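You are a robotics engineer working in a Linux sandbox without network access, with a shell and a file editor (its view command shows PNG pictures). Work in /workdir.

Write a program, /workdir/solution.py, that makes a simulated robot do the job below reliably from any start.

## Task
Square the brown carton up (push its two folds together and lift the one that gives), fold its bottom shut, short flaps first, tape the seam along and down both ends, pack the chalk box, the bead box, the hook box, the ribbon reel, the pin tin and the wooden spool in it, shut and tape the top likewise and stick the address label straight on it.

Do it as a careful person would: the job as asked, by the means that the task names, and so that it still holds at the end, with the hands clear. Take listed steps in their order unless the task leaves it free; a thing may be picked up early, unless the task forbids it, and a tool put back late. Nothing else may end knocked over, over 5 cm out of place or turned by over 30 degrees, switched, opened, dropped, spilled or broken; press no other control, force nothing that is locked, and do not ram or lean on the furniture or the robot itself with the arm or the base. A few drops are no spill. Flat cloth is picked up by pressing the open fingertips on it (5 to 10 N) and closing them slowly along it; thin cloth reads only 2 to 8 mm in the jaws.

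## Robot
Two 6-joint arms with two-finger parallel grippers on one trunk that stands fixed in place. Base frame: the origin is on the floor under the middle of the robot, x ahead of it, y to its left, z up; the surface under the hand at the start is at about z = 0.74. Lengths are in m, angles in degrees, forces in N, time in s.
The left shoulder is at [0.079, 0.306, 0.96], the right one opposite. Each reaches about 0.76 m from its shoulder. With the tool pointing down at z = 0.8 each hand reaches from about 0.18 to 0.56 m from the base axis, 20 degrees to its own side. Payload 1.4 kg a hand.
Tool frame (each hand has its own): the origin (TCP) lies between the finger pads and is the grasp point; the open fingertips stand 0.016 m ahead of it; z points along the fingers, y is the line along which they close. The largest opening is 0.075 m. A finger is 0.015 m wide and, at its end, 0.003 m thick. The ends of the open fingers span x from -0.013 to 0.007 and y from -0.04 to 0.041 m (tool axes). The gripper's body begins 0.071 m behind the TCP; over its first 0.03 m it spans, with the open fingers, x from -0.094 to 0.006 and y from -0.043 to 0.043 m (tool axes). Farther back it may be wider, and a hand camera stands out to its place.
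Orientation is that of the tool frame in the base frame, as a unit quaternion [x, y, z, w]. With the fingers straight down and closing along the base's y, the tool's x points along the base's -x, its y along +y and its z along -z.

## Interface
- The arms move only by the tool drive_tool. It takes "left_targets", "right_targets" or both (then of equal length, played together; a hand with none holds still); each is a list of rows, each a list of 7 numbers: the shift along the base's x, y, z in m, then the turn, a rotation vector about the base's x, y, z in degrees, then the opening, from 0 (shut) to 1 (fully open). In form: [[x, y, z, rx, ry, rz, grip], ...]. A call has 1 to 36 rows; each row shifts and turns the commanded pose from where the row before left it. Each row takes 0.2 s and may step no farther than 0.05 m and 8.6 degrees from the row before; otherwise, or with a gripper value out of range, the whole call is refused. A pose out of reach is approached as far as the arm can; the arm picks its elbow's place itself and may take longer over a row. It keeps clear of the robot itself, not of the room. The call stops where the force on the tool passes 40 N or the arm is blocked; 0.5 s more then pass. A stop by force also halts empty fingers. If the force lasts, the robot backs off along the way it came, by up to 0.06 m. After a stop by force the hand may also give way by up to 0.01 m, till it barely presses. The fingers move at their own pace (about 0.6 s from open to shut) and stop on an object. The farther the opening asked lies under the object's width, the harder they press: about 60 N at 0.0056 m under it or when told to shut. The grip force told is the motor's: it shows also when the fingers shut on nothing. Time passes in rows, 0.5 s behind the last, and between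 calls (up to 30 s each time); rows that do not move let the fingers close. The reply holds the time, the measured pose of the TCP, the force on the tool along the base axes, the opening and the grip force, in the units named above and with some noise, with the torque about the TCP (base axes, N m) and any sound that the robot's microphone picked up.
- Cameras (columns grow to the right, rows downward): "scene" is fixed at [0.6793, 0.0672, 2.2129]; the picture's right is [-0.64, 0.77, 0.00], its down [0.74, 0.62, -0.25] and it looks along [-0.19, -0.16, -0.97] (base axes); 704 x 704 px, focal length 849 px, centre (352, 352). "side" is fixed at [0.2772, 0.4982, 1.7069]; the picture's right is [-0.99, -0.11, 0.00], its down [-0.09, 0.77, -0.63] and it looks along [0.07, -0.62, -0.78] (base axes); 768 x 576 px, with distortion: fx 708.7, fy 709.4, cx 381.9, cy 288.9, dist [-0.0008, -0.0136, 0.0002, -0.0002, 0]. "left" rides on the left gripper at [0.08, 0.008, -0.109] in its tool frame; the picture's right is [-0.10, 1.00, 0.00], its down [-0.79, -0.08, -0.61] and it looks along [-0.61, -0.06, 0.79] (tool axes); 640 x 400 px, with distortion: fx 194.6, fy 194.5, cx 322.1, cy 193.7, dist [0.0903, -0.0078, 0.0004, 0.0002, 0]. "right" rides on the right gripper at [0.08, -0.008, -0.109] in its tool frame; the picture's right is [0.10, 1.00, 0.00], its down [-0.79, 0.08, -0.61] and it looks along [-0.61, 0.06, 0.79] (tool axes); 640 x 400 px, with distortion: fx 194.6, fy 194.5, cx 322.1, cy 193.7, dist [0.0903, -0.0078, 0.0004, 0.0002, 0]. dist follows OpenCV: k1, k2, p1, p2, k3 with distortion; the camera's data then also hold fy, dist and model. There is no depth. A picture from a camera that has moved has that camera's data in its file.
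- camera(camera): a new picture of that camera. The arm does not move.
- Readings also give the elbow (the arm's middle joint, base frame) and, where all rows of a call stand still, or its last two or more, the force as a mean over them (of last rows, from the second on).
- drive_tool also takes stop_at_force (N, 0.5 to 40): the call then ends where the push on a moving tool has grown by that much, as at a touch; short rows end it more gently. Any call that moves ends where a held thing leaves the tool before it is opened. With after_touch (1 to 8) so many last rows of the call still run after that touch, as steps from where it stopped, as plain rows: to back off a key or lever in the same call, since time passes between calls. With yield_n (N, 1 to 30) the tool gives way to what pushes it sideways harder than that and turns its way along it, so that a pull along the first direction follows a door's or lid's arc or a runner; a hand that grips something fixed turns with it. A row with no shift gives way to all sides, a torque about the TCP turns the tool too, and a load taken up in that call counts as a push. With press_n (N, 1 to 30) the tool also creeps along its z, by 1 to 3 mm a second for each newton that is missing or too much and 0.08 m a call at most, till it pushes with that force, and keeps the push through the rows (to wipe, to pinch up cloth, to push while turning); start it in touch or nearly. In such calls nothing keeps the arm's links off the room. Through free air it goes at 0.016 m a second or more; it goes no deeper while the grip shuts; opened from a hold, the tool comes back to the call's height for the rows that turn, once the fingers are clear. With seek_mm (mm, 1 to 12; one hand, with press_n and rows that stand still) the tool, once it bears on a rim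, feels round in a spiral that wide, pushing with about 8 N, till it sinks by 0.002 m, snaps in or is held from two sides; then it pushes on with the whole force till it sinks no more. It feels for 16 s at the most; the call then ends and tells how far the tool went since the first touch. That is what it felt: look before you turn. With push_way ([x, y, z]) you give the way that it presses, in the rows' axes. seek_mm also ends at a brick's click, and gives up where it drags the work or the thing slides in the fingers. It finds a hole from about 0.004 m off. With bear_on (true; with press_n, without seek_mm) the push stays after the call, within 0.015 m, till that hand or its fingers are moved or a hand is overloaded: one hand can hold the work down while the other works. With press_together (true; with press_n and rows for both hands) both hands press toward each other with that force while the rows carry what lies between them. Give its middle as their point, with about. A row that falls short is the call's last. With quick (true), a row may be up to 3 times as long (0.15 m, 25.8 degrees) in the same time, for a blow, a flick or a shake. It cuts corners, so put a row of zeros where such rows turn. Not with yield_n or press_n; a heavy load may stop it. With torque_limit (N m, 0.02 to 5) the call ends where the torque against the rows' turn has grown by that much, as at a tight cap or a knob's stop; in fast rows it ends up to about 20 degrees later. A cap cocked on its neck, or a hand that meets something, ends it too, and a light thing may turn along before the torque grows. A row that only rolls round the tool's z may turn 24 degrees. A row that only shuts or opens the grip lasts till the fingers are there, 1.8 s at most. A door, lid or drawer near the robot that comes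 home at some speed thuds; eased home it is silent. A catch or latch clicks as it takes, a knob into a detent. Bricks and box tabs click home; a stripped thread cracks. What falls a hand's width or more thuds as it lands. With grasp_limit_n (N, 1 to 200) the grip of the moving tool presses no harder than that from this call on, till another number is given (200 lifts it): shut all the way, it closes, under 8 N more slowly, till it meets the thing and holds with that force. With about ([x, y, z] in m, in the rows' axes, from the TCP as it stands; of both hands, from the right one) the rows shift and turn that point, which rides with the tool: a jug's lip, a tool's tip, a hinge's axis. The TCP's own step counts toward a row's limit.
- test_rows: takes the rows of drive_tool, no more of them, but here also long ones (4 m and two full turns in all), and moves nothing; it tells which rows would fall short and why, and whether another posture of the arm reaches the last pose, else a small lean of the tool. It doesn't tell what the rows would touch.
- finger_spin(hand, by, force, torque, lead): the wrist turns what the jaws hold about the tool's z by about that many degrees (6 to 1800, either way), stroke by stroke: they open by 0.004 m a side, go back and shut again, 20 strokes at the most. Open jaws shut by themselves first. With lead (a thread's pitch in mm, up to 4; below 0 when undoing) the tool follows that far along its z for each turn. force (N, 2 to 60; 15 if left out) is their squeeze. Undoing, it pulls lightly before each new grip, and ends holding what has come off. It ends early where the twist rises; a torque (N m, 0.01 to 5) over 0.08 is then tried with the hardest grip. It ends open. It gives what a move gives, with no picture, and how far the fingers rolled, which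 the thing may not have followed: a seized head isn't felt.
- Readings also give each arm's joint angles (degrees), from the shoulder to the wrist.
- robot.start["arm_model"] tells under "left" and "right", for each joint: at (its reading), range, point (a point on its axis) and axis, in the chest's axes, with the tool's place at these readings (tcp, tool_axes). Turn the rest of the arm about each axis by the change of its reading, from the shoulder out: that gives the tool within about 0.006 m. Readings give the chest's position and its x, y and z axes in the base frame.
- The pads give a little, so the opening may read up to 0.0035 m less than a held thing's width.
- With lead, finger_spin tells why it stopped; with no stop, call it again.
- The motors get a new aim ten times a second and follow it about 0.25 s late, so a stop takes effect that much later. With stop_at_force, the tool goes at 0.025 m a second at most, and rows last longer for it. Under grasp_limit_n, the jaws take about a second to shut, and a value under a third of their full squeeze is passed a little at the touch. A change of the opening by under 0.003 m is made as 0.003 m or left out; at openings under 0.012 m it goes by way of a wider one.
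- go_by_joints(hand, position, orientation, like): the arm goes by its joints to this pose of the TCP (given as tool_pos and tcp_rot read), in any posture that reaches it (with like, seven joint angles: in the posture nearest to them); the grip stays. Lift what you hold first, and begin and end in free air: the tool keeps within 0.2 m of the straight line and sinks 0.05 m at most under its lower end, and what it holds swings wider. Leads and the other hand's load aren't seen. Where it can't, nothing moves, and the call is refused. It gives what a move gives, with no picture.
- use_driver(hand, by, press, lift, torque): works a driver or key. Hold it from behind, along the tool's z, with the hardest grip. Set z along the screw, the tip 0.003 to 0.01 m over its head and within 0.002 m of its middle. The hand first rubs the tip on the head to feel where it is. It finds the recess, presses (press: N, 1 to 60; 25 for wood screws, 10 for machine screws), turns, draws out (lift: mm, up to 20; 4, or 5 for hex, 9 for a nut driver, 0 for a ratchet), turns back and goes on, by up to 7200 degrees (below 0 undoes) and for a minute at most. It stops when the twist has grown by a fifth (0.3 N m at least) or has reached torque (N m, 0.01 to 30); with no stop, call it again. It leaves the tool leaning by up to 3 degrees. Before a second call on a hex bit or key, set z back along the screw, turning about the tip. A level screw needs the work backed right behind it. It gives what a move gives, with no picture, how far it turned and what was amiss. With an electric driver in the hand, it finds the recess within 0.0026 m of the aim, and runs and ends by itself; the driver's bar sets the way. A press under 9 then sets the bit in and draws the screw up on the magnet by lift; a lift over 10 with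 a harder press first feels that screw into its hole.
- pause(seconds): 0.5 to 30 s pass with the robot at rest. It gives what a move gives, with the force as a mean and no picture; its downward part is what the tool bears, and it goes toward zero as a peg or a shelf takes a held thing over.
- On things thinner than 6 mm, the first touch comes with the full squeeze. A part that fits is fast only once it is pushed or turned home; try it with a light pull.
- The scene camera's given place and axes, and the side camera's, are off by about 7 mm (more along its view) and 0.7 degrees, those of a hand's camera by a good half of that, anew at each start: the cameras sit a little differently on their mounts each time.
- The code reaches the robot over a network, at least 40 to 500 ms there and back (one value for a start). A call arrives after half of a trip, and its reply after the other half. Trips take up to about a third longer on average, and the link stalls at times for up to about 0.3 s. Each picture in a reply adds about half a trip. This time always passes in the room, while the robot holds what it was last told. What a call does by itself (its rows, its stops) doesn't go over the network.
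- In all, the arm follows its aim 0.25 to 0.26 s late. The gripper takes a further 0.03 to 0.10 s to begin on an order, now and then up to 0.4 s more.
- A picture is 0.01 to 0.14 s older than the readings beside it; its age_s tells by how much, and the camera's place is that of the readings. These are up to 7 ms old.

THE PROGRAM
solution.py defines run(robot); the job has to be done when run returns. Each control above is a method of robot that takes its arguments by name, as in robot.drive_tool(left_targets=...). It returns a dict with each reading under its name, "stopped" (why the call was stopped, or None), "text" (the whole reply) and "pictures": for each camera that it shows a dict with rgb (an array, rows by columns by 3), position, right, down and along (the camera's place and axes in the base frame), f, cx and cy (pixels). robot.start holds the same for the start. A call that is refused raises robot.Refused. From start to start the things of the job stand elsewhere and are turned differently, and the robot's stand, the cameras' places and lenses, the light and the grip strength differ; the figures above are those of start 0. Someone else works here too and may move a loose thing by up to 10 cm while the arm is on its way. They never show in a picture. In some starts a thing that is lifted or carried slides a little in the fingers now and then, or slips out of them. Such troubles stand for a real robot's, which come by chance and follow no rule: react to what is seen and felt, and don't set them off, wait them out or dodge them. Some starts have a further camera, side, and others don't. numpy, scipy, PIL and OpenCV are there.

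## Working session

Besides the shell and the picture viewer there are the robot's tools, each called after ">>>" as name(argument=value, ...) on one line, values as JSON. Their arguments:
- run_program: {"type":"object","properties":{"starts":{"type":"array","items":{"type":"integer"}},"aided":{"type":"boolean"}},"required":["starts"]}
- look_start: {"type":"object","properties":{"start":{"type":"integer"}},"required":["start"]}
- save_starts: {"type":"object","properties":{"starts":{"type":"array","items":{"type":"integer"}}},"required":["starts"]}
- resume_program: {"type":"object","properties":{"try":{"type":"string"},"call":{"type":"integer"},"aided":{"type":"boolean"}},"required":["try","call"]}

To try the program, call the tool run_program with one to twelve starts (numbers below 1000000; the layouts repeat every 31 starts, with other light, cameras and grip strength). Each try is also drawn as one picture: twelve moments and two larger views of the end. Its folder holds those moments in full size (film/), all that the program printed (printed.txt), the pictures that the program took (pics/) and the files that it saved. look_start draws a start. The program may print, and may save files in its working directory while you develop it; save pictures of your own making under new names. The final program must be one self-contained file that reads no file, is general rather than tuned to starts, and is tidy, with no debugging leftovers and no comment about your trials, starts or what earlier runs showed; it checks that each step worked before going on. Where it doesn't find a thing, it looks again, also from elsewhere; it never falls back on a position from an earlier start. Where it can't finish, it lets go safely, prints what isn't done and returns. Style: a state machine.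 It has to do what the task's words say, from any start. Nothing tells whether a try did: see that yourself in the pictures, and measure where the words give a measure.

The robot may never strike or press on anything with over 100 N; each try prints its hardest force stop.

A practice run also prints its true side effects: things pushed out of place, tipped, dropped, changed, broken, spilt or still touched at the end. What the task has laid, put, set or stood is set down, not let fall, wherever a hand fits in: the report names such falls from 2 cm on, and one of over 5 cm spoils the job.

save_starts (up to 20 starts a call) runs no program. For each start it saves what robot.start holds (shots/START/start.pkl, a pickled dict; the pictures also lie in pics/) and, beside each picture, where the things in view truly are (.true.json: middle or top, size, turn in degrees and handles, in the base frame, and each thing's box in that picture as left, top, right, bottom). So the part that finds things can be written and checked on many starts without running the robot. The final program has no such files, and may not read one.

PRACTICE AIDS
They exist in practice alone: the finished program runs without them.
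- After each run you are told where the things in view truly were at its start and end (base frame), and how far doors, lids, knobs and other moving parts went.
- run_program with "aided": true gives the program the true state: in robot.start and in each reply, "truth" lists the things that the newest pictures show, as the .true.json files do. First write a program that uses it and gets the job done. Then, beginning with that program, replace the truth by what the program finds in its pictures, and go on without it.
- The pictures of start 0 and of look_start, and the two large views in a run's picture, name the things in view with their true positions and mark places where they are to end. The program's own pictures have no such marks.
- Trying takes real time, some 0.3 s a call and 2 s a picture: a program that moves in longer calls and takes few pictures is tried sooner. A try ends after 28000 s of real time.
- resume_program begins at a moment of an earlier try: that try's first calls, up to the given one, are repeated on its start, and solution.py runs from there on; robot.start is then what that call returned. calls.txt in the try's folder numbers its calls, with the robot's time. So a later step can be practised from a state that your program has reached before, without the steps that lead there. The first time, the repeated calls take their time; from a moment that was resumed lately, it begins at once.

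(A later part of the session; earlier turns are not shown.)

```bash
cd /workdir; cat src/motion.py src/eyes.py src/job1.py
```

```text
from plan import *


# ---------------------------------------------------------------- moving the arms

PARK = {'left': vec(25, -12, 95, 70, 0, 0), 'right': vec(5, -25, 85, 70, 0, 0)}
NO_LOAD = np.zeros((0, 4))


def between(A, B, step=0.03, turn_step=7.0):
    """Poses on the straight way from A to B, without A."""
    d, a = gap(A, B)
    n = max(1, math.ceil(max(d / step, a / turn_step) - 1e-6))
    return [blend(A, B, (i + 1) / n) for i in range(n)]


def by_joints(hand, qa, qb, step=0.036, turn_step=7.5):
    """Poses on the way from one set of joint angles to another, without the first."""
    n = max(1, int(np.abs(qb - qa).max() / turn_step))
    while True:
        poses = [fk(hand, qa + (qb - qa) * i / n) for i in range(n + 1)]
        steps = np.array([gap(a, b) for a, b in zip(poses, poses[1:])]).max(axis=0)
        over = max(steps[0] / step, steps[1] / turn_step)
        if over <= 1:
            return poses[1:]
        n = max(n + 1, int(n * over))


class Arms:
    """Drives the two arms. Poses are true ones unless they are called read; cmd is what a hand was last told."""

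    def __init__(self, robot):
        self.robot = robot
        self.last = robot.pause(seconds=0.5)
        self.sent = {h: self.read(h) for h in HANDS}
        self.opening = {h: min(OPEN, self.width(h)) for h in HANDS}
        self.load = dict.fromkeys(HANDS, NO_LOAD)
        self.weight = dict.fromkeys(HANDS, (0.0, TIP))
        self.sounds = []
        self.rng = np.random.default_rng(1)
        self.true_up({h: Truing(h) for h in HANDS})

    def true_up(self, truing):
        self.truing = truing
        self.cmd = {h: truing[h].true(self.sent[h]) for h in HANDS}

    def read(self, hand):
        return frame(self.last[hand + '_tool_pos'], Rot.from_quat(self.last[hand + '_tcp_rot']).as_matrix())

    def bearing(self, hand, T):
        weight, point = self.weight[hand]
        return [(weight * UP, apply(T, point))]

    def pose(self, hand, pushes=()):
        T = self.truing[hand].true(self.read(hand))
        return loaded(hand, T, [*pushes, *self.bearing(hand, T)], -GIVE_UNREAD)

    def aim(self, hand, T):
        return self.truing[hand].read(loaded(hand, T, self.bearing(hand, T)))

    def tip(self, hand, pushes=()):
        return apply(self.pose(hand, pushes), TIP)

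    def width(self, hand):
        return self.last[hand + '_grip_width']

    def force(self, hand):
        return np.array(self.last[hand + '_force'], float)

    def joints(self, hand):
        return reach(hand, self.pose(hand))

    def shape(self, hand):
        return np.vstack([hand_balls(max(self.opening[hand], self.width(hand))), self.load[hand]])

    def balls(self, hand):
        return arm_balls(hand, self.joints(hand), self.shape(hand))

    def play(self, paths, openings=None, **options):
        """Runs through the poses of one or both hands. Returns why it stopped early, or None."""
        self.opening.update(openings or {})
        aims = [{h: self.sent[h] for h in paths}]
        for i in range(max(len(p) for p in paths.values())):
            was, goal = aims[-1], {h: self.aim(h, p[min(i, len(p) - 1)]) for h, p in paths.items()}
            n = int(np.max([vec(*gap(was[h], goal[h])) / (0.049, 8.5) for h in paths])) + 1
            aims += [{h: blend(was[h], goal[h], (k + 1) / n) for h in paths} for k in range(n)]
        for i in range(0, len(aims) - 1, 36):
            part = aims[i:i + 37]
            rows = {h + '_targets': [[*map(float, (b[h] - a[h])[:3, 3]), *map(float, rotvec(b[h][:3, :3] @ a[h][:3, :3].T)),
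                                      float(np.clip(self.opening[h] / OPEN, 0, 1))] for a, b in zip(part, part[1:])]
                    for h in paths}
            self.last = self.robot.drive_tool(**rows, **options)
            lines = self.last['text'].split('\n')
            self.sounds += [s.strip() for line in lines if line.startswith('heard:') for s in line[6:].split(',')]
            stop = self.last['stopped'] or next((line for line in lines if 'out of reach' in line), None)
            if stop:
                self.sent.update({h: self.read(h) for h in paths})
                self.cmd.update({h: self.pose(h) for h in paths})
                return stop
            self.sent.update(part[-1])
        self.cmd.update({h: p[-1] for h, p in paths.items()})
        return None

    def run(self, paths, openings=None, **options):
        stop = self.play(paths, openings, **options)
        if stop:
            raise Trouble(stop)

    def line(self, hand, *poses, step=0.02, opening=None, **options):
        path = [self.cmd[hand]]
        for T in poses:
            path += between(path[-1], T, step)
        self.run({hand: path[1:]}, None if opening is None else {hand: opening}, **options)

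    def both(self, *pairs, step=0.02):
        """Moves the two hands together through pairs of poses."""
        paths = {h: [self.cmd[h]] for h in HANDS}
        for pair in pairs:
            n = max(len(between(paths[h][-1], pair[h], step)) for h in HANDS)
            for h in HANDS:
                paths[h] += [blend(paths[h][-1], pair[h], (i + 1) / n) for i in range(n)]
        self.run({h: p[1:] for h, p in paths.items()})

    def shift(self, hand, d, **options):
        self.line(hand, shifted(self.cmd[hand], d), **options)

    def grip(self, hand, opening, **options):
        self.run({hand: [self.cmd[hand]]}, {hand: opening}, **options)

    def settle(self, hand, T, within=0.0015):
        """Makes up for the friction of the joints till the fingertips are where T has them."""
        for _ in range(2):
            miss = apply(T, TIP) - self.tip(hand)
            if np.abs(miss).max() > within:
                self.shift(hand, 0.7 * miss, step=0.004)

    def feel(self, hand, d, force=4.0):
        """Moves by d till something is touched, and tells where the fingertips then are."""
        stop = self.play({hand: between(self.cmd[hand], shifted(self.cmd[hand], d), 0.002)}, stop_at_force=force)
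        if not stop or 'out of reach' in stop:
            raise Trouble(stop or 'the %s hand found nothing to touch' % hand)
        return self.tip(hand)

    def route(self, hand, goal, blocks):
        """Joint angles on a clear way to the goal."""
        start, shape, beside = self.joints(hand), self.shape(hand), self.balls(other(hand))

        def room(q):
            balls = arm_balls(hand, q, shape)
            return min(room_gap(balls, blocks), self_gap(balls), arms_gap(balls, beside) - 0.015)

        ends = [(q, room(q)) for q in (start, goal)]
        weights = vec(1, 1, 0.8, 0.5, 0.4, 0.25)

        def far(a, b):
            return np.linalg.norm((a - b) * weights)

        def clear(a, b):
            n = int(far(a, b) / 2.0) + 1
            for i in sorted(range(1, n + 1), key=lambda k: -(k & -k)):
                q = a + (b - a) * i / n
                if room(q) < min([0.035] + [min(g, 0.035) - 0.004 + 0.001 * far(q, e) for e, g in ends]):
                    return False
            return True

        if clear(start, goal):
            return [start, goal]
        low, high = Q_LOW + 8, Q_HIGH - 8
        low[2] = 48
        trees = [[(start, None)], [(goal, None)]]

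        def trace(tree, i):
            return [] if i is None else trace(tree, tree[i][1]) + [tree[i][0]]

        for k in range(1500):
            tree, opposite = trees[k % 2], trees[1 - k % 2]
            i = self.rng.integers(len(tree)) if k > 60 else 0
            q = tree[i][0] + self.rng.normal(size=6) * vec(12, 10, 14, 16, 18, 25) * self.rng.uniform(0.3, 1.6)
            q = np.clip(q + vec(0, -9, -3, 0, 0, 0), low, high)
            if not clear(tree[i][0], q):
                continue
            tree.append((q, i))
            for j in np.argsort([far(q, node[0]) for node in opposite])[:2]:
                if clear(q, opposite[j][0]):
                    way = trace(tree, len(tree) - 1) + trace(opposite, j)[::-1]
                    way = way[::-1] if k % 2 else way
                    short = [way.pop(0)]
                    while way:
                        m = next((m for m in range(len(way) - 1, 0, -1) if clear(short[-1], way[m])), 0)
                        short.append(way[m])
                        way = way[m + 1:]
                    return short
        raise Trouble('no clear way for the %s arm' % hand)

    def travel(self, hand, T, blocks, opening=None, step=0.036):
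        """Takes a hand to T through free air."""
        if opening is not None:
            self.opening[hand] = opening
        way = self.route(hand, reach(hand, T), blocks)
        self.run({hand: [P for a, b in zip(way, way[1:]) for P in by_joints(hand, a, b, step, 7.5 * step / 0.036)]})

    def park(self, hand, blocks):
        if np.abs(self.joints(hand) - PARK[hand]).max() > 6:
            self.travel(hand, fk(hand, PARK[hand]), blocks)

    def withdraw(self, hand, blocks):
        """Takes a hand out of tight quarters, by short straight moves that gain the most room."""
        shape, beside = self.shape(hand), self.balls(other(hand))

        def crowding(T):
            q = ik(hand, T)
            if spare(q) < 0:
                return math.inf
            balls = arm_balls(hand, q, shape)
            gaps = np.minimum(distances(balls[:, :3], blocks), balls[:, 2] - TABLE) - balls[:, 3]
            return (np.maximum(0.02 - np.append(gaps, [self_gap(balls) - 0.01, arms_gap(balls, beside) - 0.02] * 3), 0) ** 2).sum()

        for _ in range(7):
            T = self.pose(hand)
            if crowding(T) < 1e-4:
                break
            ways = [UP, -T[:3, 2]] + [heading(az, dip) for az in range(0, 360, 45) for dip in (0, -45)]
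            way = min(ways, key=lambda d: sum(crowding(shifted(T, s * d)) for s in (0.01, 0.02, 0.03, 0.04)) * (1 - 0.15 * d[2]))
            self.play({hand: between(T, shifted(T, 0.03 * way), 0.01)})
from motion import *


# ---------------------------------------------------------------- looking

EYE = vec(0.08, 0, -0.109)


def looking(target, az, dip, distance, roll):
    """A tool pose from which the hand's camera sees a point clear of the fingers."""
    R = pointing(az, dip, roll) @ ry(14)
    return frame(target - distance * heading(az, dip) - R @ EYE, R)


def vantages(hand, target, distances=(0.38, 0.32, 0.45)):
    """Poses for looking at a point, the handiest first."""
    az, s = azimuth(target - arm_base(hand)), SIDE[hand]
    options = variants((20, 45, 0, 70, -25), (45, 32, 60, 75), distances, (0, 45, -45, 90, -90))
    return (looking(target, az - s * swing, dip, distance, s * roll) for swing, dip, distance, roll in options)


class Eyes:
    """Takes pictures and places them in the true frame."""

    def __init__(self, robot, arms):
        self.robot, self.arms = robot, arms
        self.mount, self.scene_move, self.scene_eye, self.doubt = {}, np.eye(4), None, 6.0

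    def look(self, camera):
        view = View(self.robot.camera(camera=camera)['pictures'][camera])
        view.camera, view.given = camera, view.T
        view.reads, view.shapes = ({h: get(h) for h in HANDS} for get in (self.arms.read, self.arms.shape))
        if camera in HANDS:
            self.mount.setdefault(camera, inv(view.reads[camera]) @ view.T)
            view.reads[camera] = view.T @ inv(self.mount[camera])
            view.shapes[camera] = hand_balls(self.arms.width(camera))[:-4]
        return self.place(view)

    def place(self, view):
        tools = {h: self.arms.truing[h].true(view.reads[h]) for h in HANDS}
        view.hidden = np.vstack([arm_balls(h, reach(h, tools[h]), view.shapes[h]) for h in HANDS])
        if view.camera in HANDS:
            view.tool = tools[view.camera]
            view.T = view.tool @ self.arms.truing[view.camera].mount @ self.mount[view.camera]
            view.pivot, view.spread = view.tool[:3, 3], self.doubt * vec(0.003, 0.003, 0.003, 0.6, 0.6, 0.6)
        else:
            view.T = self.scene_move @ view.given
            view.pivot, view.spread = vec(0.45, -0.2, TABLE), vec(0.002, 0.002, 0.004, 0.3, 0.3, 0.25)
            self.scene_eye = view.T[:3, 3]
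        return view

    def unblocked(self, hand, T, target, radius):
        """By how many millimetres an arm in this pose keeps out of the scene camera's view of a ball."""
        balls = arm_balls(hand, reach(hand, T), hand_balls(0))
        return 1000 * (np.linalg.norm(np.cross(balls[:, :3] - target, unit(self.scene_eye - target)), axis=1) - balls[:, 3] - radius).min()

    def watch(self, hand, target, radius, blocks, skip=0, **options):
        """Takes a hand to where both it and the scene camera see a ball; skip leaves out the handiest poses."""
        beside = self.arms.balls(other(hand))

        def margins(T):
            yield comfort({hand: T}, 0.03, blocks)
            balls = arm_balls(hand, reach(hand, T), hand_balls(0.03))
            yield 1000 * min(room_gap(balls, blocks) - 0.025, arms_gap(balls, beside) - 0.05)
            yield 12 + 0.05 * self.unblocked(hand, T, target, radius)

        poses = (T for T in itertools.islice(vantages(hand, target, **options), skip, None) if spare(ik(hand, T)) > 0)
        margin, T = best(poses, margins, 12)
        if margin < 2:
            return False
        d, a = gap(T, self.arms.cmd[hand])
        if d > 0.03 or a > 6:
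            self.arms.travel(hand, T, blocks)
        return True


def roughly(view, C):
    """The carton moved and turned on the table to where the view is brownest."""
    grid = np.array([(x, y, 0) for x in (-0.9, 0, 0.9) for y in (-0.8, 0.8)])
    P = np.vstack([apply(b.T, grid * b.half) for b in C.blocks()])
    shifts = np.array([(x, y, 0) for x in np.arange(-12, 13) * 0.0125 for y in np.arange(-12, 13) * 0.0125])
    brown, found = view.brown(), []
    for yaw in range(-40, 41, 8):
        M = about(C.middle, rz(yaw))
        Q = apply(M, P) + shifts[:, None]
        score = np.where(view.shows(Q.reshape(-1, 3)).reshape(Q.shape[:2]), view.read(brown, view.pixels(Q)), 0.6).mean(axis=1)
        score -= 0.1 * np.linalg.norm(shifts, axis=1) + 0.0003 * abs(yaw)
        found.append((score.max(), shifted(M, shifts[score.argmax()])))
    return C.but(max(found, key=lambda f: f[0])[1] @ C.T)
from eyes import *


# ---------------------------------------------------------------- keeping track of things

SURE = {'flat carton': 0.35, 'rod block': 0.45, 'sheet': 0.55, 'label': 0.72, 'tape gun': 0.8}


def loose(place=0.008, yaw=3.0, skew=0.0, short=0.0, long=0.0, tilt=0.0):
    """How far the carton's pose and shape may be from what is thought."""
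    return vec(place, place, 0.002 * tilt, tilt, tilt, yaw, skew, short, short, long, long) + 1e-6


class Bench:
    """What the robot knows of the bench and the carton, and how it finds that out."""

    def __init__(self, robot):
        self.arms = Arms(robot)
        self.eyes = Eyes(robot, self.arms)
        self.room = Room()
        self.carton = self.hold = self.held = self.label = None
        self.slippery, self.packed = [], []

    def around(self, *without):
        """All that a travelling arm has to keep clear of."""
        return self.room.blocks(*without) + (self.carton.blocks() if self.carton else [])

    def park(self, hands=HANDS):
        for hand in sorted(hands, key=lambda h: -self.arms.pose(h)[2, 3]):
            self.arms.park(hand, self.around())

    def go(self, hand, T, opening=None, blocks=None, **options):
        """Takes a hand to T; the other one, if it is idle and in the way, makes room."""
        goal = arm_balls(hand, reach(hand, T), self.arms.shape(hand))
        if arms_gap(goal, self.arms.balls(other(hand))) < 0.1:
            self.park([other(hand)])
        self.arms.travel(hand, T, self.around() if blocks is None else blocks, opening, **options)

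    def go_both(self, poses, opening):
        goal = arm_balls('left', reach('left', poses['left']), hand_balls(opening))
        for hand in HANDS if arms_gap(goal, self.arms.balls('right')) > 0.04 else HANDS[::-1]:
            self.arms.travel(hand, poses[hand], self.around(), opening)

    def region(self, name):
        """Where a thing is looked for: middle, reach, yaw, its swing, and the places that others take up."""
        room = self.room
        if name == 'flat carton':
            return vec(0.47, -0.22, TABLE), (0.28, 0.35), -88, 48
        if room.bench is None:
            ahead = {'rod block': (0.06, 0.5, 0), 'tape gun': (-0.07, -0.34, 0)}[name]
            return self.carton.middle + ahead, 0.2, 5, 25
        yaw = azimuth(room.bench[:3, 0])
        if name == 'tape gun' and name in room.seen:
            return room.seen[name].place, 0.15, room.seen[name].yaw, 60
        if name in Room.LANDMARKS:
            T = room.bench @ Room.LANDMARKS[name]
            return T[:3, 3], 0.13, azimuth(T[:3, 0]), 25
        if name == 'sheet':
            return apply(room.bench, (0.43, 0.48, 0)), 0.13, yaw, 25
        if name == 'label':
            return apply(room.bench, (0.37, 0.82, 0)), 0.2, yaw - 90, 55
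        taken = [standing(apply(room.bench, (*p, 0)), yaw, (1, 1, 0.2)) for p in ((-0.5, 0.8), (0.4, 1.45))]
        taken += [Block(b.T, b.half + 0.012) for n in room.seen if n not in (name, 'rod block') for b in room.shapes(n)]
        taken += [Block(shifted(b.T, lift * UP), b.half + 0.008) for b in self.carton.blocks() for lift in (0.015, 0.035)]
        return apply(room.bench, (0.23, 0.74, 0)), 0.29, 0, 180, taken

    def views_of(self, target, reach):
        """One view after another of a patch of the table: the scene camera's, then the hands' from several sides."""
        yield self.eyes.look('scene')
        hands = sorted(HANDS, key=lambda h: np.linalg.norm(target - arm_base(h)))
        for i, (x, y) in enumerate(((0, 0), (-0.5, 0), (0.5, 0), (0, -0.5), (0, 0.5))):
            hand = hands[i == 3]
            if self.eyes.watch(hand, target + np.max(reach) * vec(x, y, 0), 0.15, self.around(), 25 * i, distances=(0.3, 0.36, 0.43)):
                yield self.eyes.look(hand)
                yield self.eyes.look('scene')

    def find(self, name, views=()):
        """Looks for a thing, first in the given views and then in new ones."""
        region = self.region(name)
        for view in itertools.chain(views, self.views_of(*region[:2])):
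            sighting = search(view, name, *region)
            if sighting.score > SURE.get(name, 0.6):
                yaw = self.room.seen.get(name, sighting).yaw
                return Sighting(sighting.score, sighting.place, yaw + wrap(sighting.yaw - yaw, STENCILS[name].period or 1e-6))
        raise Trouble('the %s was not found' % name)

    def note(self, name, views=()):
        self.room.seen[name] = self.find(name, views)

    def approach(self, hand, name, hover, opening):
        """Takes a hand over a thing and checks that it has not been moved, from there or else from elsewhere."""
        was = self.room.seen[name]
        self.go(hand, hover(was), opening)
        seen = search(self.eyes.look(hand), name, was.place, 0.03, was.yaw, 30)
        unclear = seen.score < 0.8 * SURE.get(name, 0.6)
        if unclear:
            self.park()
            seen = self.find(name)
        self.room.seen[name] = seen
        if np.linalg.norm(seen.place - was.place) > 0.014 or abs(seen.yaw - was.yaw) > 12:
            raise Trouble('the %s is not where it was seen' % name)
        if unclear:
            self.go(hand, hover(seen), opening)
        return seen

    def review(self):
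        """Checks with the scene camera that the loose things in its sight are still in their places."""
        view = self.eyes.look('scene')
        for name in [n for n in ('tape gun', 'label', *ITEMS) if n in self.room.seen]:
            was, eye = self.room.seen[name], view.T[:3, 3]
            P = np.array([apply(was.T, (*p, 0)) + d for p, _, _ in STENCILS[name].parts for d in 0.025 * SHELL[SHELL[:, 2] == 0][::3]])
            far = np.linalg.norm(P - eye, axis=1, keepdims=True)
            if view.shows(P).all() and first_hits(eye, (P - eye) / far, self.carton.blocks())[0].min() > 8:
                sure = SURE.get(name, 0.6)
                if search(view, name, was.place, 0.004, was.yaw, 0).score < 0.75 * sure:
                    seen = search(view, name, *self.region(name))
                    TRACE('review', name, seen.score, seen.place - was.place)
                    self.room.seen[name] = seen if seen.score > sure else was

    def true_up(self, scene):
        """Views the flat carton from many poses to learn how the arms and cameras truly lie. Returns the views."""
        arms, C, sightings, views = self.arms, self.carton, [], []
        blocks = [Block(b.T, b.half + 0.025) for b in self.around()] + [standing((0.6, 0), 0, (0.85, 2, 0.1))]
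        for hand in HANDS:
            poses = [T for T in vantages(hand, C.middle, (0.29, 0.38)) if spare(ik(hand, T)) > 10
                     and comfort({hand: T}, 0, blocks) > 10 and T[2, 3] > TABLE + 0.14]
            joints = np.array([ik(hand, T) for T in poses]) * vec(2, 2, 2, 1, 1, 0.7)
            picked = [0]
            while len(picked) < 5:
                picked.append(int(np.linalg.norm(joints[:, None] - joints[picked], axis=2).min(axis=1).argmax()))
            for i in sorted(picked[1:], key=lambda k: joints[k, 5]) + [0]:
                arms.travel(hand, poses[i], blocks, 0)
                view = self.eyes.look(hand)
                fit = Fit(C, loose(0, 0), [view])
                views.append(view)
                if fit.found > 80 and fit.support > 0.5:
                    sightings.append((hand, view.reads[hand], fit.moves[0] @ view.tool @ arms.truing[hand].mount,
                                      fit.P[-6:, -6:] * np.outer(view.spread, view.spread)))
            arms.park(hand, blocks)
        again = Fit(C, loose(0.006, 1.5), [self.eyes.look('scene')])
        if again.support < 0.5 or np.linalg.norm(again.shape.middle - C.middle) > 0.004:
            raise Trouble('the carton moved while it was measured')
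        truing, slide, misses = calibrate(sightings, C.middle)
        if min(sum(s[0] == h and m < 60 for s, m in zip(sightings, misses)) for h in HANDS) < 3:
            raise Trouble('the views of the carton do not agree')
        arms.true_up(truing)
        self.carton, self.eyes.doubt = C.but(slide @ C.T), 1.0
        scene.pivot, scene.spread = scene.T[:3, 3], vec(0.007, 0.007, 0.012, 0.7, 0.7, 0.7)
        self.eyes.scene_move = Fit(self.carton, loose(0, 0), [scene]).moves[0] @ self.eyes.scene_move
        return [self.eyes.place(view) for view in [scene] + views]

    def locate(self, spread, watchers=HANDS, cameras=(), guesses=()):
        """Fits the carton to the pictures of the scene camera, of some hands that go to look and of other cameras."""
        watchers = [h for h in watchers if self.eyes.watch(h, self.carton.middle, 0.16, self.around())]
        views, guesses = [self.eyes.look(camera) for camera in ('scene', *watchers, *cameras)], guesses or [self.carton]
        fits = [Fit(C, spread, views) for C in guesses]
        if max(fit.support for fit in fits) < 0.6:
            fits += [Fit(roughly(views[0], C), np.maximum(2 * spread, loose(0.015, 6)), views) for C in guesses]
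        fit = max(fits, key=lambda f: f.found * f.support)
        if fit.support < 0.4:
            raise Trouble('the carton does not look as it should')
        self.carton = fit.shape
        return self.carton
```

```bash
cd /workdir; cat src/job2.py src/job3.py
```

```text
from job1 import *


# ---------------------------------------------------------------- handling the carton

CLAMP_FORCE = 6.0


def required(plan, what):
    margin, option = plan
    if margin < 0.5:
        raise Trouble('there is no room to ' + what)
    return option


class Folder(Bench):
    """The moves that shift, open, turn and fold the carton."""

    def touch_table(self, hand, T):
        """Feels for the table under a pose; returns by how much it seems to lie too high."""
        self.arms.line(hand, shifted(T, (TABLE + 0.012 - apply(T, TIP)[2]) * UP))
        error = self.arms.feel(hand, -0.03 * UP)[2] - TABLE
        if abs(error) > 0.009:
            raise Trouble('something is in the way of the fingers')
        return error

    def clamped(self, points, plans, force, down=0.0):
        """The commands under which the two fingertips push toward each other at the points."""
        way = force * unit(points['right'] - points['left'])
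        return {h: loaded(h, clamping(points, h, plans[h]), [(SIDE[h] * way - down * UP, points[h])]) for h in HANDS}

    def slide_flat(self, goal):
        arms, C = self.arms, self.carton
        plans, depth = required(plan_slide(C, goal, self.room.blocks()), 'slide the carton')
        errors = dict.fromkeys(HANDS, 0.0)

        def points(C, out, up):
            return {h: vec(*p[:2], TABLE + errors[h] + up) for h, p in folds(C, depth, out).items()}

        self.go_both(self.clamped(points(C, 0.011, 0.06), plans, 0), 0)
        C = self.unmoved(loose(0.004, 1))
        for h in HANDS:
            errors[h] = self.touch_table(h, clamping(points(C, 0.011, 0), h, plans[h]))
        arms.both(*[self.clamped(points(C, out, 0.0005), plans, *push) for out, push in ((0.011, [0]), (0.002, [0]), (0.002, (2.5, 1.5)))], step=0.004)
        way = [C.but(blend(C.T, goal.T, s)) for s in (0.25, 0.5, 0.75, 1)]
        arms.both(*[self.clamped(points(c, 0.002, 0.0005), plans, 2.5, 1.5) for c in way], step=0.007)
        self.carton = goal
        arms.both(*[self.clamped(points(goal, 0.011, up), plans, 0) for up in (0.003, 0.07)], step=0.01)

    def unmoved(self, spread):
        """Checks with all cameras that the carton is still where the hands have come for it."""
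        was = self.carton
        d, a = gap(was.T, self.locate(spread, (), HANDS).T)
        if d > 0.012 or a > 5:
            raise Trouble('the carton has been moved')
        return self.carton

    def pin_lower_layer(self, pin):
        """Sets the left fingertips on the strip of the lower layer that shows under the upper one; returns their pose."""
        arms, C = self.arms, self.carton
        T = pin_pose(C, *pin)
        T = shifted(T, self.touch_table('left', shifted(T, 0.018 * C.w)) * UP)
        arms.line('left', shifted(T, 0.018 * C.w + 0.0028 * UP), shifted(T, 0.011 * C.w + 0.0028 * UP), step=0.003)
        arms.settle('left', shifted(T, 0.011 * C.w + 0.0028 * UP), 0.0008)
        arms.shift('left', -0.014 * C.w, step=0.003)
        rise = arms.feel('left', -0.016 * UP - 0.004 * C.w)[2] - apply(T, TIP)[2] + BOARD
        TRACE('rise', rise)
        if not 0.0015 < rise < 0.0068:
            raise Trouble('the finger missed the lower layer')
        return arms.pose('left')

    def open_up(self):
        arms = self.arms
        pin, lifter = required(plan_squaring(self.carton, self.room.blocks()), 'square the carton')
        self.go_both({'left': shifted(pin_pose(self.carton, *pin), 0.018 * self.carton.w + 0.05 * UP),
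                      'right': shifted(fold_pose(self.carton, *lifter, 0), 0.018 * self.carton.e + 0.05 * UP)}, 0)
        C = self.unmoved(loose(0.004, 1))
        low = (self.touch_table('right', shifted(fold_pose(C, *lifter, 0), 0.018 * C.e)) - 0.0065) * UP
        arms.line('right', shifted(fold_pose(C, *lifter, 2), low + 0.018 * C.e))
        T = self.pin_lower_layer(pin)
        arms.line('left', loaded('left', T, [(-15 * UP, apply(T, TIP))]), step=0.004)
        C = self.locate(loose(0.004, 1.5), (), HANDS)

        def swing(angles, step):
            arms.line('right', *[shifted(fold_pose(C, *lifter, a), low - 0.009 * C.e * ramp(-a, -90, -30)) for a in angles], step=step)

        swing(range(2, 43, 8), 0.004)
        self.carton = C.but(skew=42)
        if abs(self.locate(loose(0.004, 1.5, 8), (), HANDS).skew - 42) > 15:
            raise Trouble('the fold did not give')
        C = self.carton
        swing([*range(48, 135, 8), 134, *range(126, 69, -8)], 0.012)
        self.carton = C.but(skew=84)
        arms.shift('right', 0.03 * C.e + 0.03 * UP)
        arms.line('left', T, shifted(T, 0.025 * C.w + 0.012 * UP), step=0.008)

    def pinch(self, hand, force):
        self.arms.grip(hand, 0, grasp_limit_n=force)
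        if not 0.0008 < self.arms.width(hand) < 0.008:
            raise Trouble('the fingers missed the flap')

    def let_go(self, hand, opening=0.03, back=0.045):
        self.arms.grip(hand, opening)
        self.arms.line(hand, backed(self.arms.cmd[hand], back))

    def raise_up(self, goal):
        """Stands the lying carton on its far end at the goal, squared."""
        arms, C = self.arms, self.carton
        goal = goal.but(shifted(goal.T, (0 if C.sealed else 0.018) * goal.e))
        option = required(plan_raising(C, goal, self.room.blocks()), 'stand the carton up')
        TRACE('raise', option)
        self.go('right', backed(raising(C, goal, *option)[0][1], 0.04), 0.036)
        steps = raising(self.unmoved(loose(0.004, 1.5, 2, 1, 2)), goal, *option)
        path = [T for _, T in steps]
        arms.line('right', *path[:2], step=0.01)
        arms.line('right', path[2], step=0.01, opening=0.022)
        self.pinch('right', 30)
        arms.line('right', *path[3:], step=0.012)
        leaning = steps[-1][0]
        self.carton = leaning.but(skew=90 if C.sealed else 78)
        self.carton = self.carton.but(shifted(leaning.T, leaning.hinge('F')[0] - self.carton.hinge('F')[0]))
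        for _ in range(0 if C.sealed else 4):
            C = self.locate(loose(0.008, 3, 8, 1, 3, 2), ['left'], ['right'])
            if abs(C.skew - 90) < 2:
                break
            shear = -(WIDTH * C.g @ C.e + math.copysign(0.002, C.g @ C.e)) * heading(C.yaw)
            T = on_far_flap(leaning, 74, option[1])
            leaning = leaning.but(shifted(leaning.T, shear))
            arms.line('right', shifted(T, -0.008 * C.f), shifted(T, shear - 0.008 * C.f), on_far_flap(leaning, 82, option[1]), step=0.008)
            self.carton = C.but(skew=90)
        arms.line('right', on_far_flap(tilted(leaning, -6), 84, option[1]), step=0.005)
        self.let_go('right')
        self.carton = upright(self.carton.middle + 0.015 * leaning.f, self.carton.yaw, C.sealed)

    def clamp_ends(self, place, plans):
        """Takes the standing carton between two fingertips. Returns the commands for holding it elsewhere."""
        def at(C, lift, force=CLAMP_FORCE, out=0.0):
            return self.clamped(ends(C, place, out, lift), plans, force)

        self.go_both(at(self.carton, 0, 0, 0.02), 0)
        C = self.unmoved(loose(0.004, 1.5, 1))
        self.arms.both(at(C, 0, 0), at(C, 0), step=0.005)
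        return at

    def carry(self, goal):
        """Shifts the carton to the goal when its upper end is shut."""
        plans = required(plan_carry(self.carton, goal, self.room.blocks()), 'shift the carton')
        TRACE('carry', plans)
        at, C = self.clamp_ends(HANDLE, plans), self.carton
        self.arms.both(*[at(C.but(blend(C.T, goal.T, s)), 0.004) for s in (0, 0.25, 0.5, 0.75, 1)], step=0.006)
        C = self.carton = C.but(goal.T)
        self.arms.both(at(C, 0), at(C, 0, 0), at(C, 0.01, 0, 0.02), step=0.008)

    def swing_over(self):
        """Lifts the carton by two points off its middle, so that it swings onto its side, and lays it down."""
        plans = required(plan_swing(self.carton, self.room.blocks(), self.slippery), 'turn the carton over')
        TRACE('swing', plans)
        at, C = self.clamp_ends(PIVOT, plans), self.carton
        self.arms.both(at(C, 0.028), step=0.005)
        leaning = C.but(about(near_foot(C) + (WIDTH + 2 * BOARD) * C.f, turn(C.e, -12)) @ C.T)
        if self.locate(loose(0.004, 1.5, tilt=2), (), HANDS, [C, leaning]).f[2] > -0.08:
            self.slippery += plans.values()
            self.arms.both(at(C, 0.028, 0, 0.02), step=0.008)
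            raise Trouble('the fingertips slide on the carton')
        nearer = C.but(shifted(C.T, -0.045 * C.f))
        self.carton = turned_over(C)
        self.arms.both(at(C, SWING_HEIGHT), at(C, 0.06), at(nearer, 0.043), step=0.005)
        PEEK(self)
        self.arms.both(at(nearer, 0.043, 0), at(nearer, 0.05, 0, 0.025), step=0.008)

    def bend(self, k, angle, goal=None):
        """Pinches a flap, draws the carton by it to the goal, if any, and bends it on its crease."""
        arms, C = self.arms, self.carton
        hold = required(plan_bend(C, k, angle, self.room.blocks(), goal), 'bend a flap')
        hand = hold[0]
        TRACE('bend', k, hold)
        self.go(hand, backed(bent(C, k, flap_hold(C, k, *hold), C.flaps[k]), 0.045), 0.035)
        C = self.unmoved(loose(0.004, 1.5, 1.5, 3, 3))
        arms.line(hand, bent(C, k, flap_hold(C, k, *hold), C.flaps[k]), step=0.012)
        self.pinch(hand, 40 if k in 'LR' else 60)
        lift = 0.005 if k in 'LR' else 0.002
        arms.shift(hand, lift * UP)
        C = C.but(goal.T) if goal else C

        def arc(a, b, lift):
            return [shifted(bent(C, k, flap_hold(C, k, *hold), x), lift * UP) for x in np.linspace(a, b, int(abs(b - a) / 6) + 2)]

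        trial = min(angle, C.flaps[k] + 24)
        arms.line(hand, *arc(C.flaps[k], trial, lift), step=0.008)
        TRACE('trial', twist(arms.pose(hand) @ inv(arms.cmd[hand]), arms.cmd[hand][:3, 3]), arms.force(hand))
        if arms.pose(hand)[2, 3] - arms.cmd[hand][2, 3] > 0.016:
            arms.line(hand, *arc(trial, C.flaps[k], 0), step=0.008)
            self.carton = C
            raise Trouble('a flap jams')
        arms.line(hand, *arc(trial, angle, lift), step=0.008)
        PEEK(self)
        arms.line(hand, *arc(angle, 0.53 * angle, 0), step=0.008)
        self.carton = C.but(**{k: 0.48 * angle})
        self.let_go(hand, 0.028)

    def press_short_flaps(self):
        """Presses both short flaps down into the carton, each against the other."""
        arms, C = self.arms, self.carton
        plans = required(plan_press(C, self.room.blocks()), 'press the short flaps')
        TRACE('press', plans)

        def poses(angles, force, up=0.0):
            spots = {h: pressing(C, h, plans[h], a) for h, a in zip(HANDS, angles)}
            return {h: loaded(h, shifted(T, up * UP), [(force * push, point)]) for h, (T, point, push) in spots.items()}

        self.go_both(poses([C.flaps[k] - 22 for k in 'LR'], 0), 0)
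        C = self.unmoved(loose(0.004, 1.5, 1.5, 4, 2))
        start = vec(C.flaps['L'], C.flaps['R'])
        arms.both(poses(start - 5, 0), *[poses(a, 3.5) for a in np.linspace(start + 5, (PRESS, PRESS), 14)], step=0.007)
        arms.both(*[poses((a, a), 3.5) for a in (112, 96, 80)], poses((65, 65), 0), poses((55, 55), 0, 0.06), step=0.012)
        self.carton = C.but(L=69, R=69)

    def squeeze(self, k):
        """Overbends a short flap that is nearly down by squeezing it toward its wall."""
        arms = self.arms
        option = required(plan_squeeze(self.carton, k, self.room.blocks()), 'crease a short flap')
        hand = option[0]
        TRACE('squeeze', k, option)
        self.go(hand, astride(self.carton, k, option, 0.05, -0.05), 0.06)
        C = self.unmoved(loose(0.004, 1.5, 1.5, 4, 2))
        arms.line(hand, astride(C, k, option, 0.05, DEPTH), step=0.008, grasp_limit_n=200)
        for opening in (0.046, 0.034, 0.022, 0.013):
            arms.play({hand: [astride(C, k, option, opening, DEPTH)] * 2}, {hand: opening})
        PEEK(self, hand)
        arms.line(hand, astride(C, k, option, 0.048, 0.02), step=0.012, opening=0.06)
        arms.line(hand, astride(C, k, option, 0.048, -0.05), step=0.01)
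        self.carton = C.but(**{k: 91})
from job2 import *


# ---------------------------------------------------------------- working with the tape gun

ROLL_FORCE, CLEAR = 6.5, END + ROLLER_RADIUS


class Taper(Folder):
    """The moves with the tape gun."""

    def lift_gun(self, hold):
        arms = self.arms
        seen = self.approach('right', 'tape gun', lambda seen: over_gun(lying_gun(seen.place, seen.yaw), hold), 0.055)
        T = lying_gun(seen.place, seen.yaw) @ hold
        arms.line('right', backed(T, 0.05), T, step=0.012)
        arms.grip('right', 0, grasp_limit_n=200)
        if not 0.014 < arms.width('right') < 0.026:
            raise Trouble('the fingers missed the handle of the tape gun')
        PEEK(self, 'right')
        del self.room.seen['tape gun']
        self.hold, arms.load['right'] = hold, gun_load(hold)
        arms.weight['right'] = GUN_WEIGHT, apply(inv(hold), GUN_MIDDLE)
        arms.shift('right', 0.05 * UP, step=0.008)
        PEEK(self, 'right')

    def lay_gun(self, G):
        arms, T = self.arms, G @ self.hold
        self.go('right', shifted(T, 0.05 * UP), step=0.025)
        arms.line('right', shifted(T, 0.002 * UP), step=0.007)
        PEEK(self, 'right')
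        arms.weight['right'], arms.load['right'], self.hold = (0.0, TIP), NO_LOAD, None
        self.room.seen['tape gun'] = Sighting(1.0, G[:3, 3] + 0.028 * UP, azimuth(G[:3, 0]))
        arms.line('right', T)
        self.let_go('right', 0.05, 0.08)

    def roll(self, *spots, step=0.006):
        """Takes the roller through spots: along the seam, above the top, the gun's slope, and its push along and down.

        Returns how often the tape was heard coming off the roll."""
        C, path = self.carton, []
        for along, up, slope, push, down in spots:
            G = working_gun(C, along, up, slope)
            pushes = [(push * C.e - down * UP, apply(G, ROLLER))]
            path.append(loaded('right', G @ self.hold, pushes))
        heard = len(self.arms.sounds)
        self.arms.line('right', *path, step=step)
        G = self.arms.pose('right', pushes) @ inv(self.hold)
        TRACE('roll', vec(*spots[-1]), (apply(G, ROLLER) - C.top) @ C.T[:3, :3], round(math.degrees(math.atan2(-G[2, 0], G[:3, 0] @ C.e))), self.arms.sounds[heard:])
        return self.arms.sounds[heard:].count('rip')

    def hold_down(self, T, point, force):
        """Lowers the left hand to T and presses down there with a point of it."""
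        self.arms.line('left', T, loaded('left', T, [(-force * UP, apply(T, point))]), step=0.007)
        TRACE('hold', apply(self.arms.pose('left', [(-force * UP, apply(T, point))]), point) - apply(T, point), self.arms.force('left'))

    def tape_seam(self):
        arms, C, blocks = self.arms, self.carton, self.room.blocks()
        paddle = required(plan_paddle(C, blocks), 'hold the flaps down')
        self.go('right', working_gun(C, 0.155, -0.055, 88) @ self.hold, step=0.025)
        arms.travel('left', shifted(paddle_pose(C, paddle), 0.085 * UP), self.around(), 0)
        C = self.unmoved(loose(0.004, 1.5, 1, 3, 4))
        self.hold_down(paddle_pose(C, paddle), PALM_SIDE, 22)
        self.carton = C.but(L=90, R=90, N=88, F=88)
        C = self.locate(loose(0.006, 2, 1, 0, 4), (), ['left'])
        if min(C.flaps.values()) < 80:
            raise Trouble('the long flaps do not go down')
        arms.sounds.clear()
        self.roll((CLEAR, -0.06, 88, 0, 0), (CLEAR, -0.06, 88, -ROLL_FORCE, 0))
        first = sum(self.roll((CLEAR, z, 88, -ROLL_FORCE, -1)) for z in (-0.048, -0.036, -0.024, -0.008))
        top = self.roll((CLEAR, -0.004, 88, -1, -1), (CLEAR, 0.012, 88, 0, -1), (0.112, 0.02, 88, -1, 0), (0.102, 0.016, 88, -1, 0))
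        top += sum(self.roll((along, 0.014, 88, -1, ROLL_FORCE)) for along in (0.102, 0.05))
        PEEK(self, 'left')
        steady = steady_pose(C, required(plan_steady(C, blocks), 'hold the carton'))
        arms.line('left', paddle_pose(C, paddle), shifted(paddle_pose(C, paddle), 0.04 * UP), step=0.01)
        if not first or not top or 'snap' in arms.sounds:
            raise Trouble('the tape has not taken hold')
        arms.travel('left', shifted(steady, 0.035 * UP), self.around())
        self.hold_down(shifted(steady, 0.004 * UP), TIP, 16)
        top += sum(self.roll((along, 0.014, slope, -1, ROLL_FORCE)) for along, slope in ((0, 78), (-0.04, 60), (-0.075, 52), (-0.104, 46)))
        PEEK(self)
        last = self.roll((-0.106, 0.014, 45, -1, 0), (-CLEAR - 0.004, 0.012, 40, -1, 0), (-CLEAR - 0.004, -0.012, 38, 0, 1))
        last += sum(self.roll((-CLEAR, z, 38, ROLL_FORCE, 1)) for z in (-0.012, -0.024, -0.036, -0.048, -0.058))
        whole = top >= 7 and last >= 2 and 'snap' not in arms.sounds
        PEEK(self, 'left')
        for slope in range(46, 75, 4):
            if 'snap' not in arms.sounds:
                self.roll((-CLEAR, -0.056, slope, 2, 1))
        self.roll((-0.15, -0.05, 60, 0, 0), (-0.16, 0.05, 65, 0, 0), step=0.012)
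        self.roll((-0.02, 0.08, 70, 0, 0), step=0.02)
        arms.line('left', steady, shifted(steady, 0.045 * UP), step=0.01)
        TRACE('rips', first, top, last, len(arms.sounds))
        if not whole:
            raise Trouble('the tape does not run along the whole seam and down both ends')
```

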